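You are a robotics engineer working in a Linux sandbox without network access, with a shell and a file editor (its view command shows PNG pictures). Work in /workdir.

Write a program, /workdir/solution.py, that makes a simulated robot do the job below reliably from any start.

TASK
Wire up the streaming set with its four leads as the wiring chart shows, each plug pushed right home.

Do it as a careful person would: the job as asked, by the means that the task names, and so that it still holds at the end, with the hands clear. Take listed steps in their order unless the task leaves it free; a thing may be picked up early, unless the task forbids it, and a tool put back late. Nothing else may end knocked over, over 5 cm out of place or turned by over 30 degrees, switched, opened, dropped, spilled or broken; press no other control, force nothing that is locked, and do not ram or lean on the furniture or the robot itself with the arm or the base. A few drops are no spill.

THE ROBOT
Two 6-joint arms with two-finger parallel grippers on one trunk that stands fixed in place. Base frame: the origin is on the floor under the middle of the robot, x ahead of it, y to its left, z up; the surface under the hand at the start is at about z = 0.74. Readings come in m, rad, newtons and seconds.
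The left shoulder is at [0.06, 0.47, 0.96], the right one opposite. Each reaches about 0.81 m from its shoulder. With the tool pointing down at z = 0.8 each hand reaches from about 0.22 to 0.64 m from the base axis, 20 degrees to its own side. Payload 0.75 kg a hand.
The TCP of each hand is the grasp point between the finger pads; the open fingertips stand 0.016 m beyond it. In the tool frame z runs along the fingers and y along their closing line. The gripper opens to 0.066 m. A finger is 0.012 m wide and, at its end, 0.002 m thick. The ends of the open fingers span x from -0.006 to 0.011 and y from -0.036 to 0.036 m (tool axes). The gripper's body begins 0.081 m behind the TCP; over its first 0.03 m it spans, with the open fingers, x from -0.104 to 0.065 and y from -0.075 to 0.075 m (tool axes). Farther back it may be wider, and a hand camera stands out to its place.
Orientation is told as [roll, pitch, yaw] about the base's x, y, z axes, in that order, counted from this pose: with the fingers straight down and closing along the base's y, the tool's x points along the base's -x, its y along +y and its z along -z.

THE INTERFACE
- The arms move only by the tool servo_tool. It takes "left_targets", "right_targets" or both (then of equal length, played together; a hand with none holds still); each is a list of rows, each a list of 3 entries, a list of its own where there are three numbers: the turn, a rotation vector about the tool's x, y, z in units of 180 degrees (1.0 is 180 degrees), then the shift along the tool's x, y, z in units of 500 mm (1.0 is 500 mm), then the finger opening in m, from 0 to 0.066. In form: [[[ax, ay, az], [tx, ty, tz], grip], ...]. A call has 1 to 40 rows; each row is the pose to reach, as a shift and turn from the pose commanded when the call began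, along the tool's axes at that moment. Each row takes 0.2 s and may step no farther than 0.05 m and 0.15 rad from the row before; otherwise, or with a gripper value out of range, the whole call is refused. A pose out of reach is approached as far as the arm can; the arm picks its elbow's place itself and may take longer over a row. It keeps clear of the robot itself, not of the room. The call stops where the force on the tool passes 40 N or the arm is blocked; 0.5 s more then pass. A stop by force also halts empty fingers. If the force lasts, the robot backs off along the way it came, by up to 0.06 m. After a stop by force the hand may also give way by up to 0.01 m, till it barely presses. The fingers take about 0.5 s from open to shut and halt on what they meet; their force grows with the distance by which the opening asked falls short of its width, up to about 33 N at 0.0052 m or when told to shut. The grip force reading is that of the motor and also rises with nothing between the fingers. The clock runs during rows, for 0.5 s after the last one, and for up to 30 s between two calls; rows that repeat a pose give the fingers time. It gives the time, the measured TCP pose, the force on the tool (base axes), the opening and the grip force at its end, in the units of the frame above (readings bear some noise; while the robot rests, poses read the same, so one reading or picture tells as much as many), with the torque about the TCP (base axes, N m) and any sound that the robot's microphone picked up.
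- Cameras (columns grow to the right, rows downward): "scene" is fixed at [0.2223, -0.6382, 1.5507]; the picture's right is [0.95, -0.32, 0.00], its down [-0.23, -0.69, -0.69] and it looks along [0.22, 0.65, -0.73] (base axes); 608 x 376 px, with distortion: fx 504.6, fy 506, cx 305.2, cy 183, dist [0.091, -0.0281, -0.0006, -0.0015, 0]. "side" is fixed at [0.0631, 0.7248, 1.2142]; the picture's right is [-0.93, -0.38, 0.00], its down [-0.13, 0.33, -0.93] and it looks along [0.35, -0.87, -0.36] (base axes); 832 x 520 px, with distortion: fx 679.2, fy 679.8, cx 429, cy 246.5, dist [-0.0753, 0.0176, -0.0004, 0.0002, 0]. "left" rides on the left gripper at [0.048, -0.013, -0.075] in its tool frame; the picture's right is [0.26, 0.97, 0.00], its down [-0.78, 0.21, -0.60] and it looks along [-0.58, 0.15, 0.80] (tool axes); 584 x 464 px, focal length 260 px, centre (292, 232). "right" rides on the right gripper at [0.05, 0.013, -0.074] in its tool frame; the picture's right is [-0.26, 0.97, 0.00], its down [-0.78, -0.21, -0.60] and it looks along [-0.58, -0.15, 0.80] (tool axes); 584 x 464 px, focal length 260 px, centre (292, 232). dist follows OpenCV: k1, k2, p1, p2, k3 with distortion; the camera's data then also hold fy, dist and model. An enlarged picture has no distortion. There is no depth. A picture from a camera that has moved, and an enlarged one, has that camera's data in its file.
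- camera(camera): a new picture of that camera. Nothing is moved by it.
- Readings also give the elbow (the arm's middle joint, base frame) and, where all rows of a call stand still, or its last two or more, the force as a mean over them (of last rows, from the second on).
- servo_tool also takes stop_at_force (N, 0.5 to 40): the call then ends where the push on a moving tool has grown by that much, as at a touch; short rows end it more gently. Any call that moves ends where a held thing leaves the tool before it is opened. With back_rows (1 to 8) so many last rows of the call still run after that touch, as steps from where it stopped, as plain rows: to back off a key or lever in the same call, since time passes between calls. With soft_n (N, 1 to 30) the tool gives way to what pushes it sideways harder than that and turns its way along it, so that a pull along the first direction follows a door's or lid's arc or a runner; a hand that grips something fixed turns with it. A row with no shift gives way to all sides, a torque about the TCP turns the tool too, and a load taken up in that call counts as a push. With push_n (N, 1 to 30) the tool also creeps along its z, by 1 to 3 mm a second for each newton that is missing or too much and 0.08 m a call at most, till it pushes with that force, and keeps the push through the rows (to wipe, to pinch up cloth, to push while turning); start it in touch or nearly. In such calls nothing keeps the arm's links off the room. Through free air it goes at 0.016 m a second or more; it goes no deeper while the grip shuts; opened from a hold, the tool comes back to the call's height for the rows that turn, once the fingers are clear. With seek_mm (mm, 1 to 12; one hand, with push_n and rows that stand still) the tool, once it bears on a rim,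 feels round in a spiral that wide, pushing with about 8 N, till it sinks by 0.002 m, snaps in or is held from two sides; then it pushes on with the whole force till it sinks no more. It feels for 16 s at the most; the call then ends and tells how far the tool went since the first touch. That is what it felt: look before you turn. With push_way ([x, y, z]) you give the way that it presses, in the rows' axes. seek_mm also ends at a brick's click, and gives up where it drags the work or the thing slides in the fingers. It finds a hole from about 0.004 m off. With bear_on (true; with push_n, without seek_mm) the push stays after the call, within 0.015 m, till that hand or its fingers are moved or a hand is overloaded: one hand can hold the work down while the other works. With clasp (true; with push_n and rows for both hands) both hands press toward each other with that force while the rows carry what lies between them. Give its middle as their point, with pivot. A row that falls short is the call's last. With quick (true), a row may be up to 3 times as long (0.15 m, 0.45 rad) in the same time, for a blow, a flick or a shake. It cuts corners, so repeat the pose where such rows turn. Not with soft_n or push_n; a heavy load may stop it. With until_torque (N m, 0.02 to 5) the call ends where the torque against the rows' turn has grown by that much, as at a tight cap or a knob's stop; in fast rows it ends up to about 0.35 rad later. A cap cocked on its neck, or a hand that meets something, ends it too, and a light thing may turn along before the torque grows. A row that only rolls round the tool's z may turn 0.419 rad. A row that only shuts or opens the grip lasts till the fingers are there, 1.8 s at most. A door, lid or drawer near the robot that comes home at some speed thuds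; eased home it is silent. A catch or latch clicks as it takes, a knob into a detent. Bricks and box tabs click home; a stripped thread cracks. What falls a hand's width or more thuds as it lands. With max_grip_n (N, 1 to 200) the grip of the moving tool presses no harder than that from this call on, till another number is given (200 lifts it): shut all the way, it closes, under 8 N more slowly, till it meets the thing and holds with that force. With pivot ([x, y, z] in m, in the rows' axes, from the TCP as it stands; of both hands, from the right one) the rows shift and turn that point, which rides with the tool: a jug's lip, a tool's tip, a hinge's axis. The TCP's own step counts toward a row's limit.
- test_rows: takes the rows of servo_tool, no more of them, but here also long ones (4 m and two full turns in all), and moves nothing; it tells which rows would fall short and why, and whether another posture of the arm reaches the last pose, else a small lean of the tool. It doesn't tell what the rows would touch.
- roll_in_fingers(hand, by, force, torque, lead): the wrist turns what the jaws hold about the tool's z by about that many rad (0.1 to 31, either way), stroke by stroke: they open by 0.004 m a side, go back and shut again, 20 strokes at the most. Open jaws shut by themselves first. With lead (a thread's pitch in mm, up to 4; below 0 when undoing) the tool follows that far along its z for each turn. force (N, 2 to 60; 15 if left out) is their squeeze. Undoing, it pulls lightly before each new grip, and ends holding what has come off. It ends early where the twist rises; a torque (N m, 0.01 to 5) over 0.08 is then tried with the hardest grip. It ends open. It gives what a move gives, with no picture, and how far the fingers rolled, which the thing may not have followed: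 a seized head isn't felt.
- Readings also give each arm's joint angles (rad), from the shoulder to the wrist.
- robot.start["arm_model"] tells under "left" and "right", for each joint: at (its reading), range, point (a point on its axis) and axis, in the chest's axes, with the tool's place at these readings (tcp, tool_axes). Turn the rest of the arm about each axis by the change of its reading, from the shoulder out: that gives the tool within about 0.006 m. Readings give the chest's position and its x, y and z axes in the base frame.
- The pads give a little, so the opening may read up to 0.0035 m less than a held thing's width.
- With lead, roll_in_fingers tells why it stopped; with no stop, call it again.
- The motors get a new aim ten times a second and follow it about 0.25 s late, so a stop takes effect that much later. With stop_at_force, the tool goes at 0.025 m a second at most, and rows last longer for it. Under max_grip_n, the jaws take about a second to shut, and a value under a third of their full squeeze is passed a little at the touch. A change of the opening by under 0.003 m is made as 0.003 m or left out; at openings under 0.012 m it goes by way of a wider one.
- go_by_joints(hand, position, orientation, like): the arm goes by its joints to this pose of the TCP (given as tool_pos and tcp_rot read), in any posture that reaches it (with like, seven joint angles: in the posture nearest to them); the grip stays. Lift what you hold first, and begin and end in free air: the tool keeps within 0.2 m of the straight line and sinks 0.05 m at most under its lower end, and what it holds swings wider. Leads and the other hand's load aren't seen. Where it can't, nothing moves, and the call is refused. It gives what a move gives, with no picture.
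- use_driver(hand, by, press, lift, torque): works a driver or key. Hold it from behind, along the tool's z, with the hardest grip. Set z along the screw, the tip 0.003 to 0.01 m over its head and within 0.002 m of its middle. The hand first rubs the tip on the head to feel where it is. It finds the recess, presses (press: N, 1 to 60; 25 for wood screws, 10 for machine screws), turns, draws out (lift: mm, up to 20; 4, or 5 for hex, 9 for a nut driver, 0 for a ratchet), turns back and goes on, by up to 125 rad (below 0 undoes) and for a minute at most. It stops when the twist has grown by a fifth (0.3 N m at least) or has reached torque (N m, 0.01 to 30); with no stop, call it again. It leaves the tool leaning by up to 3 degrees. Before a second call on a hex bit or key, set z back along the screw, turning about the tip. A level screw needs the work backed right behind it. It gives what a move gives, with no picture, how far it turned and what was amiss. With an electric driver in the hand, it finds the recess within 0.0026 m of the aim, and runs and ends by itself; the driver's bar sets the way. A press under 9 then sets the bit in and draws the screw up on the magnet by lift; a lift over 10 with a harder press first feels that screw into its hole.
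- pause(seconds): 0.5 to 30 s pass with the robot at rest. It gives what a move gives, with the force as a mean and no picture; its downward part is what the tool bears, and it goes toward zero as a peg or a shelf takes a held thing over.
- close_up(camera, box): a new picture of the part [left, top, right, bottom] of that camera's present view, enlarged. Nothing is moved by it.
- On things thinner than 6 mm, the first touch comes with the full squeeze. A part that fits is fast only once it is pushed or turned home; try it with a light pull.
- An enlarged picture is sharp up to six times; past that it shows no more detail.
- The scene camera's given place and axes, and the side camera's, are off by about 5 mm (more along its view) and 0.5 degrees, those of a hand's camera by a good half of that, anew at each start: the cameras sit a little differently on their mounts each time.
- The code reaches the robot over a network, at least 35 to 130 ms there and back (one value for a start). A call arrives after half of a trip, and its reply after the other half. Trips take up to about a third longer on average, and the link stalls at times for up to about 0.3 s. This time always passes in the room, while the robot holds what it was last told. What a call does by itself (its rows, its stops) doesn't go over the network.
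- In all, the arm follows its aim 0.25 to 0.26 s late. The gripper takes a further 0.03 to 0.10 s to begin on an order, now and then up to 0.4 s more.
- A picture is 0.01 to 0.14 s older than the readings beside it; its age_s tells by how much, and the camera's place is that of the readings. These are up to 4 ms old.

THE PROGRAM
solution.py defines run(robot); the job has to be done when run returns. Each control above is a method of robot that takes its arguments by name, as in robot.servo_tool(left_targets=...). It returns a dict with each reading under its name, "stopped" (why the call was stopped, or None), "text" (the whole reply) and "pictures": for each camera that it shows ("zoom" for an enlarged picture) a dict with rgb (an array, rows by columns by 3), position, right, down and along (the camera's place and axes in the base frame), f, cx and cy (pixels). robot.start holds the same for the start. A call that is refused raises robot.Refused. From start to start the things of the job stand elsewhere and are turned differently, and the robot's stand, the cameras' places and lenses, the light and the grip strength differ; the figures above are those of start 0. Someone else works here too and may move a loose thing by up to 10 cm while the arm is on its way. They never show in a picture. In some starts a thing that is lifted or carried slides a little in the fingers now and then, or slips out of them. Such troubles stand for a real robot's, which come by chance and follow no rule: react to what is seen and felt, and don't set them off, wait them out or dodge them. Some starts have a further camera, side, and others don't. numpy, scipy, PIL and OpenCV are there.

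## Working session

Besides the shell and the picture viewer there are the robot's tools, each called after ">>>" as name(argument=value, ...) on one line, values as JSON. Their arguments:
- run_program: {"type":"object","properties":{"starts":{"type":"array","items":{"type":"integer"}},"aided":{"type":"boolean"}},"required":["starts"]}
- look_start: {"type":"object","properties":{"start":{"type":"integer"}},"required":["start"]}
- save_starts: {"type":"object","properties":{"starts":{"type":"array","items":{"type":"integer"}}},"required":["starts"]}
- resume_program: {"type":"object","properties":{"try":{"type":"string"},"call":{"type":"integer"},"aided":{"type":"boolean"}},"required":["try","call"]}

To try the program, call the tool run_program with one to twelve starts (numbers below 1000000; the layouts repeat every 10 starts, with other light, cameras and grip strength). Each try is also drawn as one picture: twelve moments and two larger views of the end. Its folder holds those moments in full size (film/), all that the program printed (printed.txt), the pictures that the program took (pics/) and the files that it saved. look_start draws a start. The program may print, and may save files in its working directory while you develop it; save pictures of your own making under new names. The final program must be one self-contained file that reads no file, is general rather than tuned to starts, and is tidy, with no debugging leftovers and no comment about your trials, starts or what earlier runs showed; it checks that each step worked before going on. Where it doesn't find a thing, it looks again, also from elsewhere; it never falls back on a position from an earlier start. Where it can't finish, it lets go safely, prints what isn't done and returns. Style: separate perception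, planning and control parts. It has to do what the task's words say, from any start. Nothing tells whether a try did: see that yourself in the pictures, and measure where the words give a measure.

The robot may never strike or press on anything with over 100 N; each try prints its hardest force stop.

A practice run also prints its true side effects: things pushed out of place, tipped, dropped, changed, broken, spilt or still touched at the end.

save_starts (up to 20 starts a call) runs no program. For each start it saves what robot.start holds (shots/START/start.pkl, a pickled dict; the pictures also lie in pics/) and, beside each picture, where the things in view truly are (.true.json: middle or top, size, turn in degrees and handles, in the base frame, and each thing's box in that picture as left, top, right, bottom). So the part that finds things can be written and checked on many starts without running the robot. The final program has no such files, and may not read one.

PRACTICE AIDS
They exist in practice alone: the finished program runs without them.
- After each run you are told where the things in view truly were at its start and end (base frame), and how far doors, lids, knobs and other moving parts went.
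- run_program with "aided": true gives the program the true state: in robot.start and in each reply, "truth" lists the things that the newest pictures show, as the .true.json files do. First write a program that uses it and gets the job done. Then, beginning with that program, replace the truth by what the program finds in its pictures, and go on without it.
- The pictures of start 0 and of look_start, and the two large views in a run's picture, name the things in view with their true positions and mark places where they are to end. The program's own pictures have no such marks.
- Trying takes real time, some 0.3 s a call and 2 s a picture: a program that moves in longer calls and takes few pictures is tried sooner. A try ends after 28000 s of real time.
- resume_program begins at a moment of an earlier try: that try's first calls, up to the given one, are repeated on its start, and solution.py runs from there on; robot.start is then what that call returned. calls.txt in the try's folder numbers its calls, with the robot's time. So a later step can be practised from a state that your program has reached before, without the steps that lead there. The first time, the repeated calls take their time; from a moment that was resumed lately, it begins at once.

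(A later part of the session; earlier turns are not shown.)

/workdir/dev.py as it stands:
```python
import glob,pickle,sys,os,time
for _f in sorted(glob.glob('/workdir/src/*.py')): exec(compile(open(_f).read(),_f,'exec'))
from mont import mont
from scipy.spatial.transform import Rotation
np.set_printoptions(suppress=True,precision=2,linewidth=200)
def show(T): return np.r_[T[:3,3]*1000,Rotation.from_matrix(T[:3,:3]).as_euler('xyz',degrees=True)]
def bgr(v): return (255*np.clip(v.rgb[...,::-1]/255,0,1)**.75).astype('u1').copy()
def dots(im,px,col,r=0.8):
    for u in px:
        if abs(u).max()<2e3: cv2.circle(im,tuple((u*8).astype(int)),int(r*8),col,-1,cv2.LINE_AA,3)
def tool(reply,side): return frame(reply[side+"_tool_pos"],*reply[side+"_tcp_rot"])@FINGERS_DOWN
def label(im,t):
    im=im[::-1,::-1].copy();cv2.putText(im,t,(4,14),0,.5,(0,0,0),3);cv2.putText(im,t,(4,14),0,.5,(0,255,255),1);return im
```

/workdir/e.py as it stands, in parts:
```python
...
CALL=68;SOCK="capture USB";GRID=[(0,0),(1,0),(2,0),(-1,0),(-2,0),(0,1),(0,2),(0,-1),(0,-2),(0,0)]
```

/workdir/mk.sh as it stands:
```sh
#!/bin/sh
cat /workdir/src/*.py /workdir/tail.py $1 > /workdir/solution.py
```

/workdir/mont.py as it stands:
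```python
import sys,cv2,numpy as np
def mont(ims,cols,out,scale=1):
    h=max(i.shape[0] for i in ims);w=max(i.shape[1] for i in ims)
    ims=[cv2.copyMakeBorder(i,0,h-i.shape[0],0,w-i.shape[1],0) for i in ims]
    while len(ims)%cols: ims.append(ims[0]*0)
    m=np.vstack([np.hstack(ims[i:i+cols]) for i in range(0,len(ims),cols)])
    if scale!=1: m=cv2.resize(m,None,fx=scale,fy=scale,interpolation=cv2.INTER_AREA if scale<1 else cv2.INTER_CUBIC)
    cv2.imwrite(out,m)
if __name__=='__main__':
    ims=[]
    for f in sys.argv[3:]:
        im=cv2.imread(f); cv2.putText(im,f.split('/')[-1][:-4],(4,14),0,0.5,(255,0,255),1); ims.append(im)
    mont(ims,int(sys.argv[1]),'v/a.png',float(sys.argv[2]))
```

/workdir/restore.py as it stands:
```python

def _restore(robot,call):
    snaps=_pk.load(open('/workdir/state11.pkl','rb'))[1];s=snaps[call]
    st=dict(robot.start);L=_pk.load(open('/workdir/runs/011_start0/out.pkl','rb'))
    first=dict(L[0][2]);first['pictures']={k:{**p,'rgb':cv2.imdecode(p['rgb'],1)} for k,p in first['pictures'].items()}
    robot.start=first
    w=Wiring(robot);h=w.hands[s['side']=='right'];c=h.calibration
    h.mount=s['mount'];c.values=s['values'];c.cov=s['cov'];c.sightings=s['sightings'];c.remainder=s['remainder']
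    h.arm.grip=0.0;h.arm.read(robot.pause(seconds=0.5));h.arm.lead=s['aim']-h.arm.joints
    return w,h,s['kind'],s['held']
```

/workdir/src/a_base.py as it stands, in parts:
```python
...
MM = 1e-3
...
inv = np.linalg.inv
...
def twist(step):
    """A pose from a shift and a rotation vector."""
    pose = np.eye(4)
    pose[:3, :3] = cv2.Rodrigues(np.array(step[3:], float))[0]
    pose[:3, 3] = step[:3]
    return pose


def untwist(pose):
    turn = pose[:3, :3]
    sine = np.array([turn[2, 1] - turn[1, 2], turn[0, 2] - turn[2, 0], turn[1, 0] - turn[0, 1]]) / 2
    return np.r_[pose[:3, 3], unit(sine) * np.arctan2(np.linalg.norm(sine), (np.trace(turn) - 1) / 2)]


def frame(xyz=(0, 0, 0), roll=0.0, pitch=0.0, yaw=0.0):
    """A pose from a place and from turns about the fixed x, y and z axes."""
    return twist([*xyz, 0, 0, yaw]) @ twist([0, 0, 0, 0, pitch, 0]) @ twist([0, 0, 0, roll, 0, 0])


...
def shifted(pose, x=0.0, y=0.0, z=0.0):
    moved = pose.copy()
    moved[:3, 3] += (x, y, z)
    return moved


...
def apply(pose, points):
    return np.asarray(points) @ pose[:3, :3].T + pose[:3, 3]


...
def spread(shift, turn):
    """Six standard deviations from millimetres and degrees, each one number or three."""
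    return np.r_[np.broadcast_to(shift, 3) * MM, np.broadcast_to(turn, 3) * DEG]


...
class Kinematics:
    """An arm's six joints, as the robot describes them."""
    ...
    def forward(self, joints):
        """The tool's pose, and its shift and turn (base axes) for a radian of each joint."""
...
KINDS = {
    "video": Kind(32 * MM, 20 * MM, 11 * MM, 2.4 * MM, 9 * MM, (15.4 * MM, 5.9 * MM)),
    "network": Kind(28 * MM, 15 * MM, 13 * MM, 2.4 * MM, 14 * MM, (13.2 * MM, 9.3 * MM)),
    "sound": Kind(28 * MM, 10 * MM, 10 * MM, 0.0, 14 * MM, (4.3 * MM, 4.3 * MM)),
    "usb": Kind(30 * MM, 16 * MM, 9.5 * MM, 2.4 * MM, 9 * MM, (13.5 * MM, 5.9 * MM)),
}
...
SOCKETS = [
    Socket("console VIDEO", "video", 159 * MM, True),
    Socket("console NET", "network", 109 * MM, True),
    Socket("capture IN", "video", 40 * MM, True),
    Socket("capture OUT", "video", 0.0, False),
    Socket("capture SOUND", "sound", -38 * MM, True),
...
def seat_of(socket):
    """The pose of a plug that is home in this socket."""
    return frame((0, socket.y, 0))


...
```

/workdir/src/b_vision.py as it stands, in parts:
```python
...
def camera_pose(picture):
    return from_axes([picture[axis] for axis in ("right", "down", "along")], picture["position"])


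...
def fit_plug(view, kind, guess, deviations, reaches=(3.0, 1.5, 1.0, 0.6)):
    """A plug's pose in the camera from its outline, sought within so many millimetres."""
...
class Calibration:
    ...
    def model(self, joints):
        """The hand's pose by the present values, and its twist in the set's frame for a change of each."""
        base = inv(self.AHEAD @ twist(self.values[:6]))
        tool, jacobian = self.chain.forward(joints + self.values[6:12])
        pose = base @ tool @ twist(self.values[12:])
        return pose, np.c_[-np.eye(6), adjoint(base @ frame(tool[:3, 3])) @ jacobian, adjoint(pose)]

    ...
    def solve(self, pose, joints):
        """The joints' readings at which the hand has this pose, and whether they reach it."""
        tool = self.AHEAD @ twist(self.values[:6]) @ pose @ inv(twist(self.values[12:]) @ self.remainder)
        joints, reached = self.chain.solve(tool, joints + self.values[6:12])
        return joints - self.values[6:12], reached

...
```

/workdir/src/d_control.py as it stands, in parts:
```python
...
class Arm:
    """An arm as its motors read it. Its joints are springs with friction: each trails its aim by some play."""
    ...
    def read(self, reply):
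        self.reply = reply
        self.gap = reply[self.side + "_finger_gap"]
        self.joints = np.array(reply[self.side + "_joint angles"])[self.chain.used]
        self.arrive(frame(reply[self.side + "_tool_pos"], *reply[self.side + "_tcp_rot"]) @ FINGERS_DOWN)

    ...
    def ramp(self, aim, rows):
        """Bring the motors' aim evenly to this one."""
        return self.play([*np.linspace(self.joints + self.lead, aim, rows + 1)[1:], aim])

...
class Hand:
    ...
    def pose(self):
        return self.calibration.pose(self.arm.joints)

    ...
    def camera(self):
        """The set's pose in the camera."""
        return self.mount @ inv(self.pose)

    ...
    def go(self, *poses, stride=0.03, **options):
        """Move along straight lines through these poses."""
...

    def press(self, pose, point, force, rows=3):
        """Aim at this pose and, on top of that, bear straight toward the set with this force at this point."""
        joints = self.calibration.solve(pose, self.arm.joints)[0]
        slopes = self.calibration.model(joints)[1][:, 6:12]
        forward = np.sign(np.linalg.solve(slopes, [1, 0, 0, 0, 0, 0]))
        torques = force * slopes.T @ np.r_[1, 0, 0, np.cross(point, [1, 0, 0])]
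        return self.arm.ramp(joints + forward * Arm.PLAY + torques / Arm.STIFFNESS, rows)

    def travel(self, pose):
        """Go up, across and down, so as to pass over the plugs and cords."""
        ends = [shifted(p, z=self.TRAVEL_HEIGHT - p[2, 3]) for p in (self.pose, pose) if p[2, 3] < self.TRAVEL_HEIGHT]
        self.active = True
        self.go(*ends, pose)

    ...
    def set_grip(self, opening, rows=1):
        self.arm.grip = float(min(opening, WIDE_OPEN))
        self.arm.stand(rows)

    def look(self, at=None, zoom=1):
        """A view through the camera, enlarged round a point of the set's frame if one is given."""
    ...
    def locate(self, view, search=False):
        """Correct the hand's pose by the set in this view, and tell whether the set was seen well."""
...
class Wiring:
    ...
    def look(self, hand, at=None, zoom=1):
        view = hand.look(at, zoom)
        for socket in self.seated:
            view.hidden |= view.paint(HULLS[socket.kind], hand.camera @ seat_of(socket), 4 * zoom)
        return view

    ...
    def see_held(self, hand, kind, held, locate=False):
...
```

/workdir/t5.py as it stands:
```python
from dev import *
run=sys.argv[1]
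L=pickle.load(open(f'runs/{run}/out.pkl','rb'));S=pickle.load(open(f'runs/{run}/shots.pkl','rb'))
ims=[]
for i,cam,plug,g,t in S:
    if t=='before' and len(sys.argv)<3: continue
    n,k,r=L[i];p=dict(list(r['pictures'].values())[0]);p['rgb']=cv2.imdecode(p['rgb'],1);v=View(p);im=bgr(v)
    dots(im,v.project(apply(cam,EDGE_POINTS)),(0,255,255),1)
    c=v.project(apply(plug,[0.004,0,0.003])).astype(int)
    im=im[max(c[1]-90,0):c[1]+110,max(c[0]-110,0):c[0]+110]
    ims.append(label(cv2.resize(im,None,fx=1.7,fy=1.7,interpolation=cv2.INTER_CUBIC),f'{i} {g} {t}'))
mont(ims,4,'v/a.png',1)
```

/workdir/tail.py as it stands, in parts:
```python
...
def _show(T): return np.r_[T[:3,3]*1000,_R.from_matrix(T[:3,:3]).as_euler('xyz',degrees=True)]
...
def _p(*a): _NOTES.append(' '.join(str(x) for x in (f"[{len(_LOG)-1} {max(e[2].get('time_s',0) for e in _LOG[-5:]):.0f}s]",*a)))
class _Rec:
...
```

View /workdir/v/a.png

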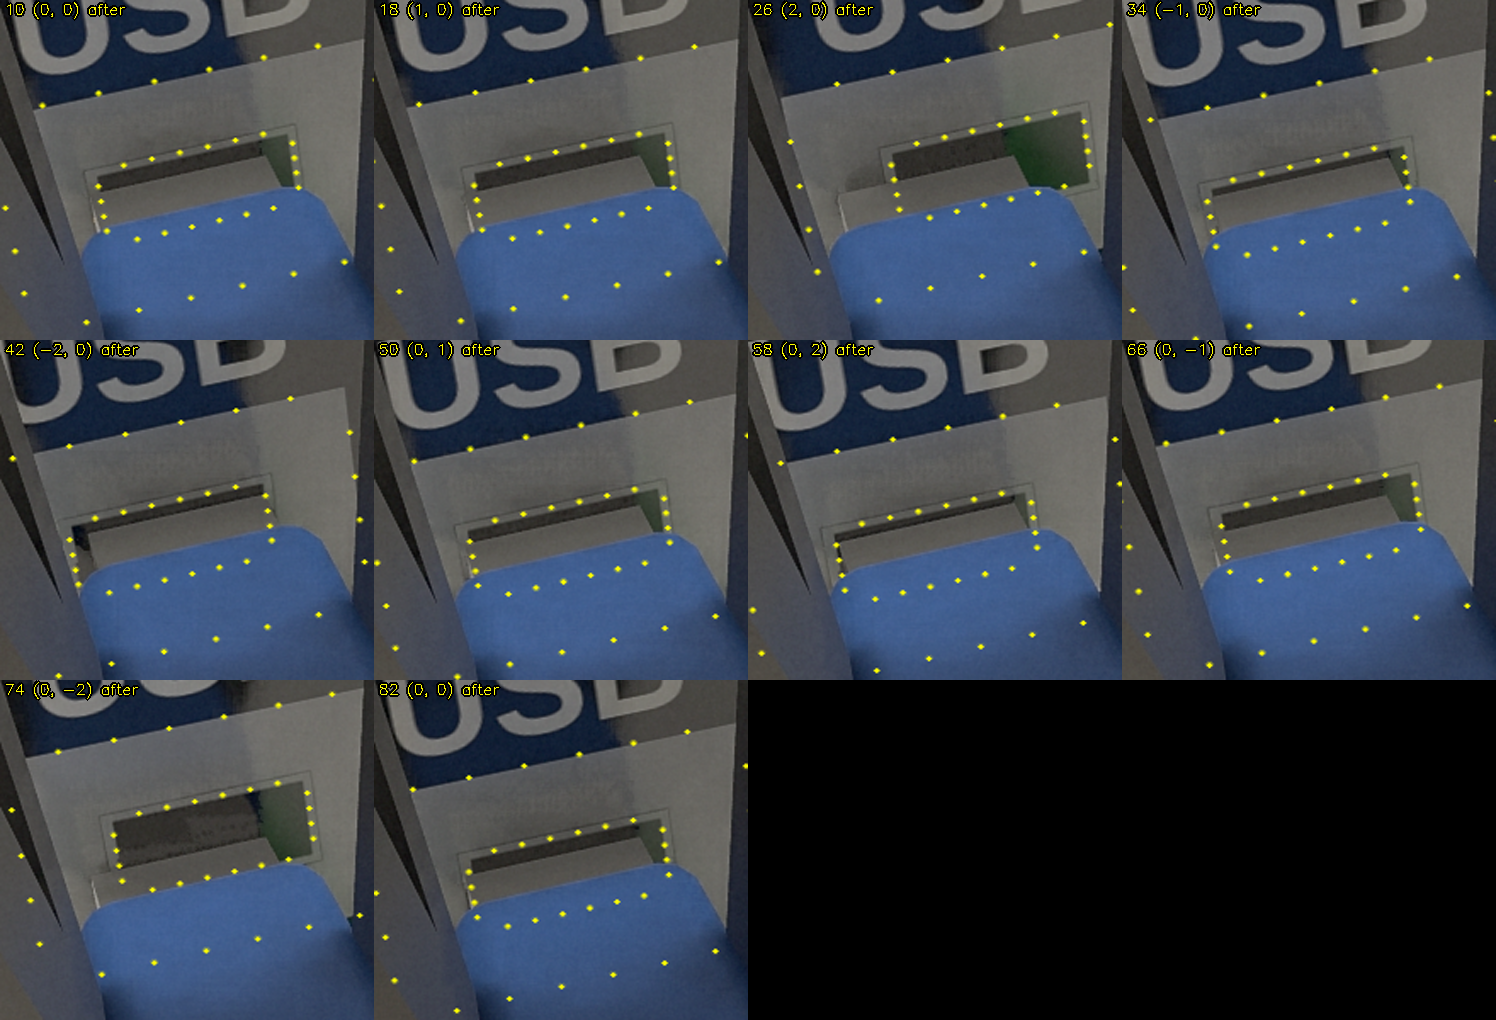

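```bash
cd /workdir; cat > t6.py <<'EOF'
from dev import *
np.set_printoptions(precision=2)
st=pickle.load(open('runs/011_start0/out.pkl','rb'))[0][2]
mount=inv(camera_pose(st['pictures']['right']))@tool(st,'right')
L=pickle.load(open(f'runs/014_start0/out.pkl','rb'))
for i,(n,k,r) in enumerate(L[:45]):
    if n in('camera','close_up') and L[i-1][0]=='servo_tool':
        p=list(r['pictures'].values())[0];P=tool(L[i-1][2],'right');C=camera_pose(p)@mount
        print(i,(C[:3,3]-P[:3,3])*1e3,untwist(inv(P)@C)[3:]*1e3,list(map(float,p['position'])),list(map(float,p['along'])),p.get('age_s'))
ch=Kinematics(st,'right');cmd=None
np.set_printoptions(precision=1)
for i,(n,k,r) in enumerate(L[:60]):
    if 'right_joint angles' not in r: continue
    q=np.array(r['right_joint angles'])[ch.used];P=tool(r,'right')
    if cmd is None: cmd=P;a=q;q0=q;qp=q
    if n=='servo_tool':
        row=k['right_targets'][-1];cmd=cmd@twist([*np.array(row[1])*.5,*np.array(row[0])*np.pi])
    a=ch.solve(cmd,a)[0];qi=ch.solve(P,q)[0]
    print(i,'dq',((q-qp)*1e3).round().astype(int),'lag',(a-q)*1e3,'lagik',(a-qi)*1e3,'cart',(cmd-P)[:3,3]*1e3);qp=q
EOF
python3 t6.py
```

```text
3 [ 0.2   0.25 -0.29] [1.04 0.22 0.51] [0.3561, -0.0868, 0.8431] [0.8917, -0.1048, -0.4403] 0.047
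8 [0.25 0.23 0.14] [ 0.6  -0.54 -0.15] [0.3833, -0.0856, 0.8452] [0.8932, -0.1077, -0.4366] 0.041
10 [ 0.45  0.43 -0.05] [0.62 0.52 0.22] [0.3843, -0.0856, 0.8451] [0.8922, -0.1075, -0.4388] 0.019
12 [ 0.47  0.31 -0.03] [ 2.   -0.7   0.29] [0.3794, -0.0885, 0.8432] [0.8945, -0.1077, -0.434] 0.031
16 [0.44 0.05 0.23] [ 0.79 -0.84 -1.02] [0.3824, -0.0851, 0.8447] [0.8951, -0.1096, -0.4322] 0.037
18 [0.38 0.36 0.07] [ 0.35 -0.37  0.5 ] [0.3842, -0.0851, 0.8453] [0.8914, -0.1103, -0.4396] 0.037
20 [0.42 0.09 0.06] [ 0.27 -0.33 -0.46] [0.38, -0.0886, 0.8435] [0.893, -0.1056, -0.4375] 0.04
24 [0.17 0.43 0.07] [ 0.68 -0.15  0.26] [0.3833, -0.0825, 0.8463] [0.8922, -0.1121, -0.4374] 0.035
26 [ 0.17  0.28 -0.04] [-0.41 -0.6   0.02] [0.3839, -0.0825, 0.8448] [0.8913, -0.106, -0.4409] 0.042
28 [-0.02  0.23 -0.02] [ 1.03 -0.31  0.24] [0.3802, -0.0868, 0.8438] [0.8915, -0.1052, -0.4407] 0.041
32 [-0.12  0.17 -0.29] [2.46 2.39 1.5 ] [0.3822, -0.0878, 0.8456] [0.8914, -0.1071, -0.4403] 0.025
34 [ 0.19  0.   -0.23] [ 0.13 -1.02 -0.84] [0.3857, -0.0864, 0.845] [0.8925, -0.1101, -0.4374] 0.026
36 [0.07 0.29 0.35] [0.89 0.51 0.85] [0.3803, -0.0878, 0.8444] [0.8922, -0.1158, -0.4365] 0.038
40 [ 0.36  0.28 -0.03] [-0.13  0.07  0.09] [0.3824, -0.0887, 0.8441] [0.8954, -0.1091, -0.4318] 0.019
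42 [0.33 0.25 0.01] [ 0.76  0.57 -0.25] [0.3848, -0.0876, 0.8452] [0.893, -0.1073, -0.437] 0.03
44 [ 0.13  0.05 -0.02] [ 2.52 -0.01  0.25] [0.3797, -0.0897, 0.8439] [0.8951, -0.1072, -0.4327] 0.042
0 dq [0 0 0 0 0 0] lag [ 0.   1.3 -0.8 -0.3  1.1  1.8] lagik [0. 0. 0. 0. 0. 0.] cart [0. 0. 0.]
1 dq [0 0 2 0 0 0] lag [ 0.   1.3 -2.8 -0.3  1.1  1.8] lagik [ 0.2  0.  -0.9 -1.2  1.   1.7] cart [0.2 0.1 0.3]
2 dq [ -6  18  -7  12  -6 -10] lag [ -6.1  -3.  -13.1  -0.1  -1.4  -2.3] lagik [ -6.6  -2.  -12.1   0.6  -2.4  -2.4] cart [5.4 1.7 4.7]
5 dq [-19  14 -31   5   4 -19] lag [ -7.2  -3.6 -14.1   4.3  -1.1  -5.6] lagik [ -7.4  -4.3 -11.5   2.1  -3.6  -4. ] cart [5.7 1.6 5.8]
6 dq [-16  14 -28  16   2 -26] lag [ -4.9  -4.6 -14.6   1.5  -0.5  -6.2] lagik [ -5.5  -4.4 -12.6   2.   -0.3  -5. ] cart [5.2 1.9 6.2]
7 dq [ -8  10 -27  16   7 -25] lag [ -5.6  -3.5 -10.9  -5.3   0.1  -2.5] lagik [-5.4 -5.7 -8.7 -5.5 -0.4 -1.4] cart [5.1 0.7 6.1]
9 dq [ -2   4  -8   5   5 -12] lag [-11.6  -0.8 -14.4 -10.1  -2.8  -2.6] lagik [-12.2  -1.3 -15.2  -9.3  -3.3  -4. ] cart [ 9.3 -0.5  6.1]
11 dq [  5 -11  31 -23 -14  28] lag [  6.1 -30.1   1.4  -4.5   1.    4.9] lagik [  5.8 -29.8   0.7  -6.1   2.2   5.7] cart [ 1.1  5.  16.2]
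13 dq [ 25 -17  26 -14   0  35] lag [  2.6 -31.    3.3  -0.3   1.3   1.5] lagik [  3.  -30.5   3.6  -1.8   0.6   2.2] cart [ 1.1  3.6 15.4]
14 dq [-20  12 -28  23   5 -33] lag [ -3.5  -3.1 -13.1  -3.4   5.4  -3.4] lagik [ -4.   -2.9 -13.2  -4.1   5.1  -4.3] cart [5.  1.2 5.7]
15 dq [ -5  14 -21  -2   5  -7] lag [ -5.5  -3.2 -14.6   1.8   6.6 -14.1] lagik [ -6.5  -4.1 -13.2   0.7   4.5 -13.1] cart [5.5 0.6 6.2]
17 dq [ -3   5 -15  19  16 -28] lag [-12.7  -1.2 -15.3  -4.1  -7.8  -9.6] lagik [-12.9  -2.2 -14.8  -4.2  -8.2  -8.4] cart [9.2 0.3 6.4]
19 dq [  1 -12  33 -15 -23  19] lag [  8.7 -28.9  -2.7  -4.3   5.7   4.4] lagik [  7.4 -29.6  -1.2  -3.4   3.6   3.5] cart [ 0.5  5.9 16.5]
21 dq [ 28 -18  23 -18   6  44] lag [  5.1 -28.    1.8  -1.8   0.2   3.4] lagik [  4.5 -28.8   1.8   1.4   0.2   1. ] cart [ 0.4  4.6 14.8]
22 dq [-17  13 -18  11  -4 -25] lag [ -4.8  -0.9 -22.3   8.4   9.  -10.3] lagik [ -5.3  -1.  -20.4   9.2   7.2 -10.4] cart [5.3 2.5 6.1]
23 dq [ -7  17 -40  19  19 -24] lag [ -7.6  -3.8 -10.3   2.4  -1.2  -8.5] lagik [ -6.7  -4.  -10.2   2.6  -1.4  -8.2] cart [5.  0.8 5.3]
25 dq [ -4   4  -2   7  -5 -11] lag [-13.5  -3.4 -12.7  -3.8  -6.  -11.2] lagik [-14.5  -4.3 -10.8  -4.8  -7.3 -10.6] cart [ 9.2 -1.4  6.3]
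27 dq [  2 -13  28 -11 -12  11] lag [  6.8 -29.5   3.2  -7.4   0.8  10.3] lagik [  7.7 -30.6   3.8  -8.1   0.7  11.9] cart [ 0.   5.2 15.9]
29 dq [ 19 -28  47 -26 -11  50] lag [  7.2 -28.4   4.1  -8.5   2.1   9.8] lagik [  6.4 -28.5   4.2  -9.8   1.5  11. ] cart [ 0.3  4.  14.5]
30 dq [-12  14 -24   0   4 -17] lag [ -5.3  -1.3 -16.1   5.5   7.6  -8.4] lagik [ -4.8  -2.8 -15.    3.4   6.5  -6.7] cart [4.8 1.4 5.7]
31 dq [-12  13 -25  26  10 -39] lag [ -4.3  -2.3 -16.   -1.8   4.6   2.1] lagik [ -4.4  -1.2 -16.1  -2.    6.5   2.5] cart [5.3 1.3 5.6]
33 dq [ -2   8 -17   2   6  -1] lag [-10.4  -1.9 -13.8  -8.6  -5.2  -2.3] lagik [-10.   -3.5 -11.6 -11.5  -6.5  -0.4] cart [8.2 0.2 6.5]
35 dq [  7 -10  23 -14  -4  24] lag [  5.3 -30.7   5.8  -4.5  -5.6   5.9] lagik [  5.3 -32.    5.5  -3.6  -5.    5.6] cart [ 0.4  5.2 16.1]
37 dq [ 19 -30  57 -30 -28  44] lag [  4.6 -27.2  -0.3   1.2   2.    0.1] lagik [  3.6 -28.6   0.3   1.1   1.5  -0.4] cart [ 1.1  4.4 15.1]
38 dq [-15  16 -36  28  12 -40] lag [ -5.4  -0.9 -15.3  -3.4   6.8  -2.4] lagik [ -4.7  -0.7 -14.9  -3.4   6.3  -1.6] cart [5.2 0.9 5. ]
39 dq [ -7  16 -21  -3   9  -9] lag [ -6.7  -3.1 -14.9   0.9   4.   -6.1] lagik [ -6.4  -2.7 -14.5   1.8   3.   -7. ] cart [5.6 1.1 5.8]
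41 dq [ -6   5 -14  17   5 -19] lag [-10.1  -2.4 -15.6  -4.4  -1.4  -7. ] lagik [-11.7  -1.7 -15.6  -3.3  -1.4  -8.1] cart [ 8.5 -0.3  6.1]
43 dq [  7 -12  28 -21 -12  26] lag [  5.6 -30.    2.1  -0.5   0.6   2.6] lagik [  5.3 -30.    2.6  -1.7   1.8   4.1] cart [ 0.4  4.5 15.5]
45 dq [ 25 -20  24  -1   7  26] lag [  2.7 -28.4   3.5  -2.1   1.5   1.3] lagik [  3.  -29.6   4.7  -3.6   0.1   1.6] cart [ 0.9  3.2 14.6]
46 dq [-19  14 -28  12   4 -31] lag [ -3.7  -2.1 -12.5   0.    1.9  -4.5] lagik [ -3.7  -3.7 -11.   -1.1   1.7  -3. ] cart [4.2 1.6 5.5]
47 dq [ -4  14 -21   2   5  -9] lag [ -6.3  -4.1 -12.6   5.8   2.7 -11.1] lagik [ -6.1  -4.3 -13.1   4.6   3.6  -9.3] cart [5.  1.  6.1]
49 dq [ -7   6 -12  17   5 -23] lag [-10.   -3.3 -17.1   2.4   0.7 -10.9] lagik [-10.3  -3.4 -15.6   0.2   0.8  -8.9] cart [7.6 0.2 6.7]
51 dq [  5 -13  28  -5 -12  18] lag [  6.4 -29.9   0.4  -6.2   1.8   1.8] lagik [  6.  -29.8   0.8  -5.1   2.    1.1] cart [ 0.8  5.  16.2]
53 dq [ 35 -22  49 -91 -11 104] lag [  4.5 -32.5   5.4  -4.9  -3.    5.8] lagik [  2.8 -33.3   6.5  -2.6  -2.2   3.5] cart [ 0.9  3.5 16. ]
54 dq [-17   7 -21  16  -5 -24] lag [ -5.5  -3.3 -13.1  -0.7   5.7  -4.9] lagik [ -6.   -2.8 -12.8   0.2   4.1  -4. ] cart [5.2 0.6 5.4]
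55 dq [ -9  15 -19   5   0 -14] lag [ -5.5  -2.  -18.5   2.7  12.7  -9.8] lagik [ -5.8  -1.7 -17.7   3.4  11.  -11.1] cart [5.5 0.6 5.9]
57 dq [ -3  11 -23  16  21 -24] lag [-10.2  -4.5 -14.3  -5.1  -0.4  -5.9] lagik [-10.6  -5.5 -14.6  -3.    0.4  -7.8] cart [8.1 0.  7.7]
59 dq [  8 -11  23 -16  -3  24] lag [  5.  -32.9   8.6  -7.3  -7.1   7.1] lagik [  4.4 -33.4   8.2  -5.   -4.9   7.1] cart [ 0.4  4.2 16. ]
```

```bash
cd /workdir; python3 - <<'EOF'
s=open('src/d_control.py').read()
a=s.index('    def press(self');b=s.index('    def travel(self')
s=s[:a]+'''    def nudge(self, shift, force=0.0, point=(0, 0, 0), rows=2):
        """Shift the motors' aim, and add what bears straight toward the set with this force at this point."""
        arm, point = self.arm, np.array(point, float)
        aim = arm.joints + arm.lead
        turn = arm.pose[:3, :3] @ self.pose[:3, :3].T
        aim = arm.chain.solve(shifted(arm.chain.forward(aim)[0], *turn @ shift), aim)[0]
        slopes = self.calibration.model(arm.joints)[1][:, 6:12]
        torques = force * slopes.T @ np.r_[1, 0, 0, np.cross(point, [1, 0, 0])]
        return arm.ramp(aim + torques / Arm.STIFFNESS, rows)

'''+s[b:]
open('src/d_control.py','w').write(s)
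EOF
cat restore.py > exp3.py; cat >> exp3.py <<'EOF'
TONGUE=dict(usb=8.3,video=7.5,network=13.5,sound=14)
def run(robot):
    robot=_Rec(robot)
    try:
        w,h,kind,held=_restore(robot,CALL);a=h.arm;socket=[s for s in SOCKETS if s.name==SOCK][0];T=TONGUE[kind]
        def at(x,y=0,z=0): return seat_of(socket)@frame((x*MM,y*MM,z*MM))@inv(held)
        def plug(): return _show(inv(seat_of(socket))@h.pose@held)
        def tip(): return apply(inv(seat_of(socket))@h.pose@held,[T*MM,0,0])/MM
        mouth=seat_of(socket)[:3,3]
        def shot(t): w.look(h,apply(seat_of(socket),[-.005,0,0]),4);_STATE.setdefault('shots',[]).append((len(_LOG)-1,h.camera,h.mount@held,(dy,dz),t))
        h.go(at(-T-25),stride=0.01);h.locate(w.look(h));held=w.see_held(h,kind,held)
        for n,(dy,dz) in enumerate(GRID):
            h.go(at(-T-18,dy,dz),stride=0.008);held=w.see_held(h,kind,held)
            h.go(at(-T-10,dy,dz),stride=0.004);log=[tip()]
            for x,g in ((-5.5,.8),(-1.5,.6),(1,.5)):
                h.nudge((np.array([x,dy,dz])-tip())*[1,g,g]*MM);log.append(tip())
            for f in (4,4):
                r=h.nudge([max(log[-1][0]-log[-2][0],0)*MM*(len(log)>4),0,0],f,mouth);log.append(tip())
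            shot('after')
            _p('TRY',dy,dz,*log,plug()[3:],r[a.side+'_wrist_force'])
            if n<len(GRID)-1: h.nudge([-0.012,0,0],-8,mouth,3)
        if tip()[0]>1.5:
            for f in range(11,27,3):
                r=h.nudge([max(log[-1][0]-log[-2][0],0)*MM,0,0],3,mouth);log.append(tip());_p('PRESS',f,plug(),r[a.side+'_wrist_force'])
                if 'snap' in r['text'] or r['stopped']: break
            held=w.see_held(h,kind,held)
            a.ramp(a.joints,3);_p('relaxed',plug(),a.reply[a.side+'_wrist_force']);held=w.see_held(h,kind,held)
            h.set_grip(KINDS[kind].width+0.014);h.go(shifted(h.pose,x=-0.01,z=0.025),stride=0.01);h.locate(h.look())
            view=h.look(apply(seat_of(socket),[-0.012,0,0]),2.5)
            fit=fit_plug(view,kind,h.camera@seat_of(socket),spread((3,1,1),2));_p('SEATED',fit.share,_show(inv(h.camera@seat_of(socket))@fit.pose))
    finally:
        _pk.dump(_STATE.get('shots'),open('shots.pkl','wb'));_pk.dump(_LOG,open('out.pkl','wb'));open('notes.txt','w').write('\n'.join(_NOTES)+'\n')
EOF
cp exp3.py e.py; echo 'CALL=68;SOCK="capture USB";GRID=[(0,0),(1,0),(2,0),(-1,0),(-2,0),(0,1),(0,2),(0,-1),(0,-2),(0,0)]' >> e.py; ./mk.sh e.py
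```

```text
(no output)
```

>>> resume_program(try="011_start0", call=68)

```text
start 0: the program ran to its end; ended at 196 s after 113 calls; force stops 0; side effects: none; picture: runs/015_start0/film.png
truly, at the start (base frame, m): video lead middle [0.271, 0.126, 0.743]; video plug middle [0.389, 0.165, 0.745], turned -85.0 degrees; video plug middle [0.394, 0.109, 0.745], turned -85.0 degrees; network lead middle [0.326, 0.031, 0.743]; network plug middle [0.452, 0.03, 0.746], turned -104.0 degrees; network plug middle [0.438, -0.025, 0.746], turned -104.0 degrees; sound lead middle [0.303, -0.119, 0.745]; sound plug middle [0.408, -0.071, 0.745], turned -84.0 degrees; sound plug middle [0.436, -0.112, 0.745], turned -79.0 degrees; usb lead middle [0.299, -0.157, 0.743]; usb plug middle [0.424, -0.178, 0.745], turned -108.0 degrees; usb plug middle [0.396, -0.226, 0.745], turned -110.0 degrees; game cartridge middle [0.325, 0.365, 0.748], turned -6.0 degrees; portable drive middle [0.455, 0.365, 0.748], turned 5.0 degrees; brown postal box right front ear middle [0.288, 0.469, 0.741], turned to -0.0 degrees (shut 90.0, open 0.0); brown postal box right side middle [0.378, 0.469, 0.741], turned to 0.0 degrees (shut 90.0, open 0.0)
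truly, at the end (base frame, m): video lead middle [0.271, 0.126, 0.743]; video plug middle [0.389, 0.165, 0.745], turned -85.0 degrees; video plug middle [0.394, 0.109, 0.745], turned -85.0 degrees; network lead middle [0.326, 0.031, 0.743]; network plug middle [0.452, 0.03, 0.746], turned -104.0 degrees; network plug middle [0.438, -0.025, 0.746], turned -104.0 degrees; sound lead middle [0.34, -0.066, 0.742]; sound plug middle [0.471, -0.058, 0.746], turned -97.0 degrees; sound plug middle [0.449, -0.119, 0.745], turned -96.0 degrees; usb lead middle [0.337, -0.115, 0.756]; usb plug middle [0.479, -0.1, 0.787], turned -90.0 degrees; usb plug middle [0.4, -0.227, 0.745], turned -126.0 degrees; game cartridge middle [0.325, 0.365, 0.748], turned -6.0 degrees; portable drive middle [0.455, 0.365, 0.748], turned 5.0 degrees; brown postal box right front ear middle [0.288, 0.469, 0.741], turned to -0.0 degrees (shut 90.0, open 0.0); brown postal box right side middle [0.378, 0.469, 0.741], turned to 0.0 degrees (shut 90.0, open 0.0)
truly, parts that move: brown postal box right front ear turns from 90 (shut) to 0 (open) degrees: -0 at the start, -0 to -0 on the way, -0 at the end; brown postal box right side turns from 90 (shut) to 0 (open) degrees: 0 at the start, 0 to 0 on the way, 0 at the end
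```

```bash
cd /workdir; grep -v ' go ' runs/015_start0/notes.txt | cut -c1-260
```

```text
[3 90s]   locate True (0.9, 46) [-1.2  0.3  0.7  0.1  0.1 -0.1]
[4 90s]   held 0.99 [-0.1  0.   0.1  0.   0.1  0. ] in set [-37.  -76.2  -1.7  -0.4   0.3   0.4] []
[6 91s]   held 0.99 [ 0.2 -0.1 -0.1 -0.1 -0.3 -0. ] in set [-25.7 -76.2  -0.4  -0.1   0.1  -0.1] []
[13 99s] TRY 0 0 [-10.2   0.5  -0.5] [-5.7  0.4 -0.4] [-1.6 -0.4 -0.5] [-0.   1.3 -0.2] [ 0.3  0.7 -0.3] [ 2.2 -0.2 -0.3] [ 0.1 -0.1  0. ] [-11.1, -3.1, -2.4]
[16 101s]   held 0.98 [-0.1  0.   0.   0.   0.1  0. ] in set [-27.8 -75.2  -1.8   0.    0.3  -0.1] []
[23 109s] TRY 1 0 [-8.8  0.5  2. ] [-5.4  1.2  0.2] [-1.8  0.7 -0. ] [-0.3  2.4 -0.1] [-0.2  2.4 -0.2] [ 0.1  2.4 -0.1] [-0.1  0.2  0.5] [-13.9, -4.8, 2.0]
[26 111s]   held 0.99 [ 0.  0. -0.  0. -0.  0.] in set [-26.3 -72.8  -1.   -0.2  -0.    0.3] []
[33 119s] TRY 2 0 [-9.7  1.1  1.5] [-5.9  2.2 -1. ] [-2.1  1.8  0.1] [-0.3  2.1 -0. ] [-0.2  2.1 -0.2] [-0.1  2.  -0.1] [-0.2  0.3  0.3] [-15.5, -7.4, -0.8]
[36 121s]   held 0.99 [-0.1  0.   0.   0.   0.1  0. ] in set [-26.9 -76.9  -1.3  -0.1  -0.   -0.2] []
[43 128s] TRY -1 0 [-10.3  -1.5   0.6] [-5.7 -0.7 -0.1] [-1.8 -0.5 -0.2] [-0.5 -0.  -0.1] [ 1.1 -0.2 -0. ] [ 2.  -0.3 -0.1] [-0.   0.2  0.5] [-12.0, -4.6, -0.9]
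[46 131s]   held 0.98 [ 0.1  0.  -0.1  0.  -0.   0. ] in set [-26.7 -78.   -1.5  -0.1  -0.1   0.2] []
[53 138s] TRY -2 0 [-9.9 -1.4  1.4] [-5.2 -1.9  0.8] [-2.2 -1.8  0.1] [-0.4 -1.4 -0.2] [ 1.3 -0.9 -0.1] [ 2.1 -0.8 -0.3] [0.1 0.1 0.5] [-11.6, -4.4, -1.0]
[56 141s]   held 0.99 [-0.  -0.  -0.  -0.1  0.  -0. ] in set [-26.5 -76.4   0.1  -0.5   0.2  -0.1] []
[63 148s] TRY 0 1 [-9.7  0.5  2.4] [-5.2 -0.4  0.9] [-1.7  0.8  0.4] [0.1 0.7 0.3] [1.2 0.4 0.5] [ 2.1 -0.1  0.7] [ 0.3 -0.   0.1] [-9.9, -3.2, -1.9]
[66 151s]   held 0.99 [ 0.  -0.  -0.5 -0.   1.2  0. ] in set [-26.9 -76.5   1.3  -0.    0.9  -0.6] []
[73 159s] TRY 0 2 [-8.7  0.2  2.6] [-6.6  0.4  2.6] [-1.5  0.3  1.6] [0.5 0.7 1.7] [ 1.4 -0.   0.6] [ 2.6 -0.4  0.7] [-0.1  0.2  0.6] [-10.9, -2.9, -0.7]
[76 161s]   held 1.0 [-0.   0.  -0.7  0.1  2.   0. ] in set [-27.9 -77.1  -2.7   0.2   2.3  -0.4] []
[83 169s] TRY 0 -1 [-8.4  1.3  0.3] [-6.  -1.1 -0.4] [-1.6  0.7 -1.2] [-0.2  1.4 -1.2] [-0.   1.5 -1.4] [ 0.1  1.3 -1.3] [ 0.1 -0.2 -0.2] [-12.8, -4.8, 0.2]
[86 171s]   held 0.98 [-0.1  0.   0.   0.   0.1  0. ] in set [-28.1 -77.7  -3.7   0.1   0.2   0. ] []
[93 179s] TRY 0 -2 [-9.3  0.5 -0.2] [-5.4  0.3 -1.4] [-2.4 -0.2 -2.6] [ 0.2  0.7 -1.9] [ 1.6  0.1 -1.2] [ 2.6 -0.2 -1.2] [-0.4 -0.1  0.1] [-12.7, -4.2, 1.0]
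[96 181s]   held 0.99 [-0.1 -0.   0.7  0.1 -2.1 -0.2] in set [-26.3 -76.1   0.1  -0.5  -2.   -0. ] []
[103 188s] TRY 0 0 [-10.4  -0.7   1.1] [-6.2  0.3 -0.9] [-1.3  0.4  0.1] [-0.4  1.4 -0.2] [ 0.6  0.5 -0.2] [ 2.4 -0.1 -0.2] [0.2 0.3 0.1] [-11.0, -4.3, 0.1]
[104 190s] PRESS 11 [-4.6 -0.4 -0.2  0.1  0.2  0.3] [-15.7, -6.4, -1.9]
[105 191s] PRESS 14 [-3.2 -0.7 -0.1  0.3  0.3  0.1] [-18.5, -6.6, 0.0]
[106 192s]    >> ['heard: snap']
[106 192s] PRESS 17 [ 0.6 -1.1 -0.3  0.3 -0.   0.6] [-20.4, -6.0, -3.8]
[107 192s]   held 0.73 [-0.1  0.1  0.1 -0.1  0.2  0.2] in set [  0.9 -76.8  -0.1   0.1   0.2   0.7] []
[108 194s] relaxed [ 0.4 -0.4 -0.1  0.2  0.1  0.5] [-1.2, -0.1, 0.2]
[109 194s]   held 0.73 [-0.   0.   0.   0.   0.1 -0. ] in set [  0.6 -76.2   0.    0.2   0.2   0.5] []
[110 195s]   grip (0.03,) 0.0298 0.0 [-20.1 -76.1  11.9   0.6 -29.1   0.6]
[112 196s]   locate True (0.97, 218) [-0.2 -0.1  0.  -0.   0.1  0. ]
[113 196s] SEATED 0.8709677419354839 [ 0.6 -0.3 -0.2  0.3  0.5 -0. ]
```

```bash
cd /workdir; sed -i 's/((-5.5,.8),(-1.5,.6),(1,.5))/((-6,.6),(-3,.6),(0,.5))/' exp3.py; cp exp3.py e.py; echo 'CALL=42;SOCK="capture SOUND";GRID=[(0,0),(1,0),(2,0),(-1,0),(-2,0),(0,1),(0,2),(0,-1),(0,-2),(0,0)]' >> e.py; ./mk.sh e.py
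```

```text
(no output)
```

>>> resume_program(try="011_start0", call=42)

```text
start 0: the program ran to its end; ended at 157 s after 113 calls; force stops 0; side effects: none; picture: runs/016_start0/film.png
truly, at the start (base frame, m): video lead middle [0.271, 0.126, 0.743]; video plug middle [0.389, 0.165, 0.745], turned -85.0 degrees; video plug middle [0.394, 0.109, 0.745], turned -85.0 degrees; network lead middle [0.326, 0.031, 0.743]; network plug middle [0.452, 0.03, 0.746], turned -104.0 degrees; network plug middle [0.438, -0.025, 0.746], turned -104.0 degrees; sound lead middle [0.303, -0.119, 0.745]; sound plug middle [0.408, -0.071, 0.745], turned -84.0 degrees; sound plug middle [0.436, -0.112, 0.745], turned -79.0 degrees; usb lead middle [0.299, -0.157, 0.743]; usb plug middle [0.424, -0.178, 0.745], turned -108.0 degrees; usb plug middle [0.396, -0.226, 0.745], turned -110.0 degrees; game cartridge middle [0.325, 0.365, 0.748], turned -6.0 degrees; portable drive middle [0.455, 0.365, 0.748], turned 5.0 degrees; brown postal box right front ear middle [0.288, 0.469, 0.741], turned to -0.0 degrees (shut 90.0, open 0.0); brown postal box right side middle [0.378, 0.469, 0.741], turned to 0.0 degrees (shut 90.0, open 0.0)
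truly, at the end (base frame, m): video lead middle [0.271, 0.126, 0.743]; video plug middle [0.389, 0.165, 0.745], turned -85.0 degrees; video plug middle [0.394, 0.109, 0.745], turned -85.0 degrees; network lead middle [0.326, 0.031, 0.743]; network plug middle [0.452, 0.03, 0.746], turned -104.0 degrees; network plug middle [0.438, -0.025, 0.746], turned -104.0 degrees; sound lead middle [0.346, -0.069, 0.754]; sound plug middle [0.483, -0.062, 0.787], turned -90.0 degrees; sound plug middle [0.444, -0.117, 0.745], turned -89.0 degrees; usb lead middle [0.299, -0.157, 0.743]; usb plug middle [0.424, -0.178, 0.745], turned -108.0 degrees; usb plug middle [0.396, -0.226, 0.745], turned -110.0 degrees; game cartridge middle [0.325, 0.365, 0.748], turned -6.0 degrees; portable drive middle [0.455, 0.365, 0.748], turned 5.0 degrees; brown postal box right front ear middle [0.288, 0.469, 0.741], turned to -0.0 degrees (shut 90.0, open 0.0); brown postal box right side middle [0.378, 0.469, 0.741], turned to 0.0 degrees (shut 90.0, open 0.0)
truly, parts that move: brown postal box right front ear turns from 90 (shut) to 0 (open) degrees: -0 at the start, -0 to -0 on the way, -0 at the end; brown postal box right side turns from 90 (shut) to 0 (open) degrees: 0 at the start, 0 to 0 on the way, 0 at the end
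```

```bash
cd /workdir; grep -v ' go ' runs/016_start0/notes.txt | cut -c1-260; python3 t5.py 016_start0
```

```text
[3 51s]   locate True (0.9, 38) [ 0.1 -0.2  0.1 -0.   0.   0. ]
[4 51s]   held 1.0 [-0.  -0.   0.  -0.2  0.  -0.1] in set [-40.2 -38.2  -1.8  -0.3   0.3  -0.4] []
[6 52s]   held 1.0 [ 0.  -0.  -0.  -0.  -0.  -0.1] in set [-31.4 -38.7   1.2   0.1  -0.2   0.1] []
[13 60s] TRY 0 0 [-10.4   0.   -0.6] [-5.1  0.4  0.3] [-3.1  0.7  0.5] [-0.   0.1 -0.2] [ 1.2 -0.1  0.5] [ 2.7 -0.7  0.5] [-0.1 -0.1  0.1] [-9.4, -4.2, -2.2]
[16 62s]   held 1.0 [ 0.3 -0.1 -0.2 -0.1 -0.3 -0. ] in set [-31.5 -36.8  -1.1  -0.1  -0.3  -0.4] []
[23 69s] TRY 1 0 [-9.3  1.2  1.7] [-6.   1.5  0.5] [-2.9  0.7  0.6] [-0.6  1.8  0.1] [0.4 1.8 0.7] [0.6 1.6 0.6] [0.  0.1 0.2] [-11.6, -3.6, 1.2]
[26 72s]   held 1.0 [ 0.  -0.   0.1 -0.6 -0.5 -0.1] in set [-32.6 -35.8  -1.2  -0.9  -0.3   0.1] []
[33 79s] TRY 2 0 [-9.5  2.6  0.9] [-6.1  1.5  0.6] [-3.9  2.7  0.3] [ 0.   2.1 -0.1] [ 0.6  3.  -0.1] [ 0.7  3.  -0.1] [0.3 0.2 0. ] [-12.2, -4.5, 0.7]
[36 82s]   held 1.0 [-0.  -0.1  0.  -0.1 -0.  -0.3] in set [-32.7 -40.2  -0.3  -0.1   0.1  -0.3] []
[43 89s] TRY -1 0 [-8.9 -1.4  1.2] [-6.9 -0.8 -0. ] [-2.7 -0.1 -0.5] [-0.1 -0.6  0.3] [ 1.4 -1.   0.7] [ 1.7 -1.   0.6] [0.2 0.1 0.2] [-11.9, -5.3, -0.1]
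[46 92s]   held 0.99 [-0.1  0.1  0.2 -0.3 -0.2  0.2] in set [-32.9 -39.6  -1.6  -0.7  -0.2   0.4] []
[53 99s] TRY -2 0 [-9.9 -2.2  1.9] [-6.6 -1.8  0.2] [-2.8 -1.2 -0.1] [ 0.3 -1.1  0.4] [ 1.7 -0.8  0.6] [ 2.9 -0.8  0.1] [ 0.5 -0.2  0.4] [-8.3, -3.3, -2.5]
[56 102s]   held 1.0 [ 0.1 -0.  -0.2  0.1  0.3 -0. ] in set [-32.7 -38.6  -1.8  -0.1   0.2  -0.1] []
[63 109s] TRY 0 1 [-9.5  0.   2.4] [-5.9  0.2  1.3] [-3.   0.   0.8] [-0.6  0.6  1.3] [0.6 0.6 1.5] [ 1.1 -0.   1.1] [-0.   0.3  0.2] [-12.1, -5.4, 0.3]
[66 112s]   held 1.0 [-0.1 -0.   0.  -0.   0.  -0.1] in set [-33.2 -37.8   0.5  -0.3   0.    0. ] []
[73 119s] TRY 0 2 [-8.9 -0.2  3.9] [-6.6  0.7  3. ] [-3.2 -0.   1.3] [0.  0.3 2.2] [0.2 0.1 2.2] [0.3 0.1 2.2] [ 0.1 -0.1  0. ] [-11.8, -3.2, 0.7]
[76 122s]   held 1.0 [ 0.  -0.  -0.  -0.  -0.1 -0.1] in set [-33.1 -37.8  -3.2  -0.3  -0.   -0.4] []
[83 129s] TRY 0 -1 [-8.7  0.1  1.1] [-7.1  0.3 -0.2] [-2.8  0.9 -0.8] [-0.   0.8 -0.9] [ 3.  -0.4 -0.1] [ 5.2 -0.6 -0.2] [ 0.2 -0.3  0.3] [-10.4, -6.4, 0.0]
[86 132s]   held 1.0 [-0.2  0.2  0.3  0.  -0.5  0.6] in set [-33.6 -38.9  -3.2  -0.4  -0.5   0.7] []
[93 139s] TRY 0 -2 [-8.6 -0.3 -1.3] [-7.   0.9 -1.5] [-2.9  0.4 -1.6] [-0.3  0.4 -2. ] [ 1.5 -0.2 -0.7] [ 4.4 -0.6 -0.3] [ 0.3 -0.2  0.1] [-10.5, -5.5, 0.8]
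[96 142s]   held 1.0 [ 0.1 -0.1  0.2  0.4 -1.  -0.3] in set [-33.6 -37.6   0.2   0.4  -0.9  -0.2] []
[103 149s] TRY 0 0 [-9.  -0.9  1.2] [-6.8  0.7 -0.7] [-3.1  0.7 -0. ] [-0.   1.1 -0.2] [ 2.8 -0.5 -0.1] [ 4.6 -0.4 -0.2] [ 0.1 -0.1  0.4] [-9.9, -5.5, -1.1]
[104 150s] PRESS 11 [-5.5 -1.   0.4  0.1 -0.2  0.4] [-14.3, -4.0, -2.5]
[105 152s] PRESS 14 [-4.  -1.1  0.3 -0.1  0.1  0.4] [-18.6, -6.8, -0.6]
[106 153s]    >> ['heard: snap']
[106 153s] PRESS 17 [ 0.5 -1.   1.7  0.3 -0.3  0.3] [-21.2, -7.5, -1.6]
[107 153s]   held 0.96 [-0.1  0.  -1.4 -0.5  3.9  0.1] in set [  0.7 -38.8   0.4  -0.3   3.5   0.3] []
[108 154s] relaxed [ 0.  -0.4  0.3 -0.2  3.6  0.3] [-2.2, -3.2, -0.5]
[109 154s]   held 0.95 [-0.  -0.   0.1  0.1 -0.2 -0.1] in set [  0.3 -37.9   0.5  -0.1   3.4   0.1] []
[110 155s]   grip (0.024,) 0.0236 0.0 [-19.4 -38.   12.3   3.  -26.7  -0.7]
[112 157s]   locate True (0.98, 177) [-0.1 -0.1 -0.4  0.  -0.  -0. ]
[113 157s] SEATED 0.9659863945578231 [ 0.6 -0.  -0.2  0.7  2.7  0.2]
```

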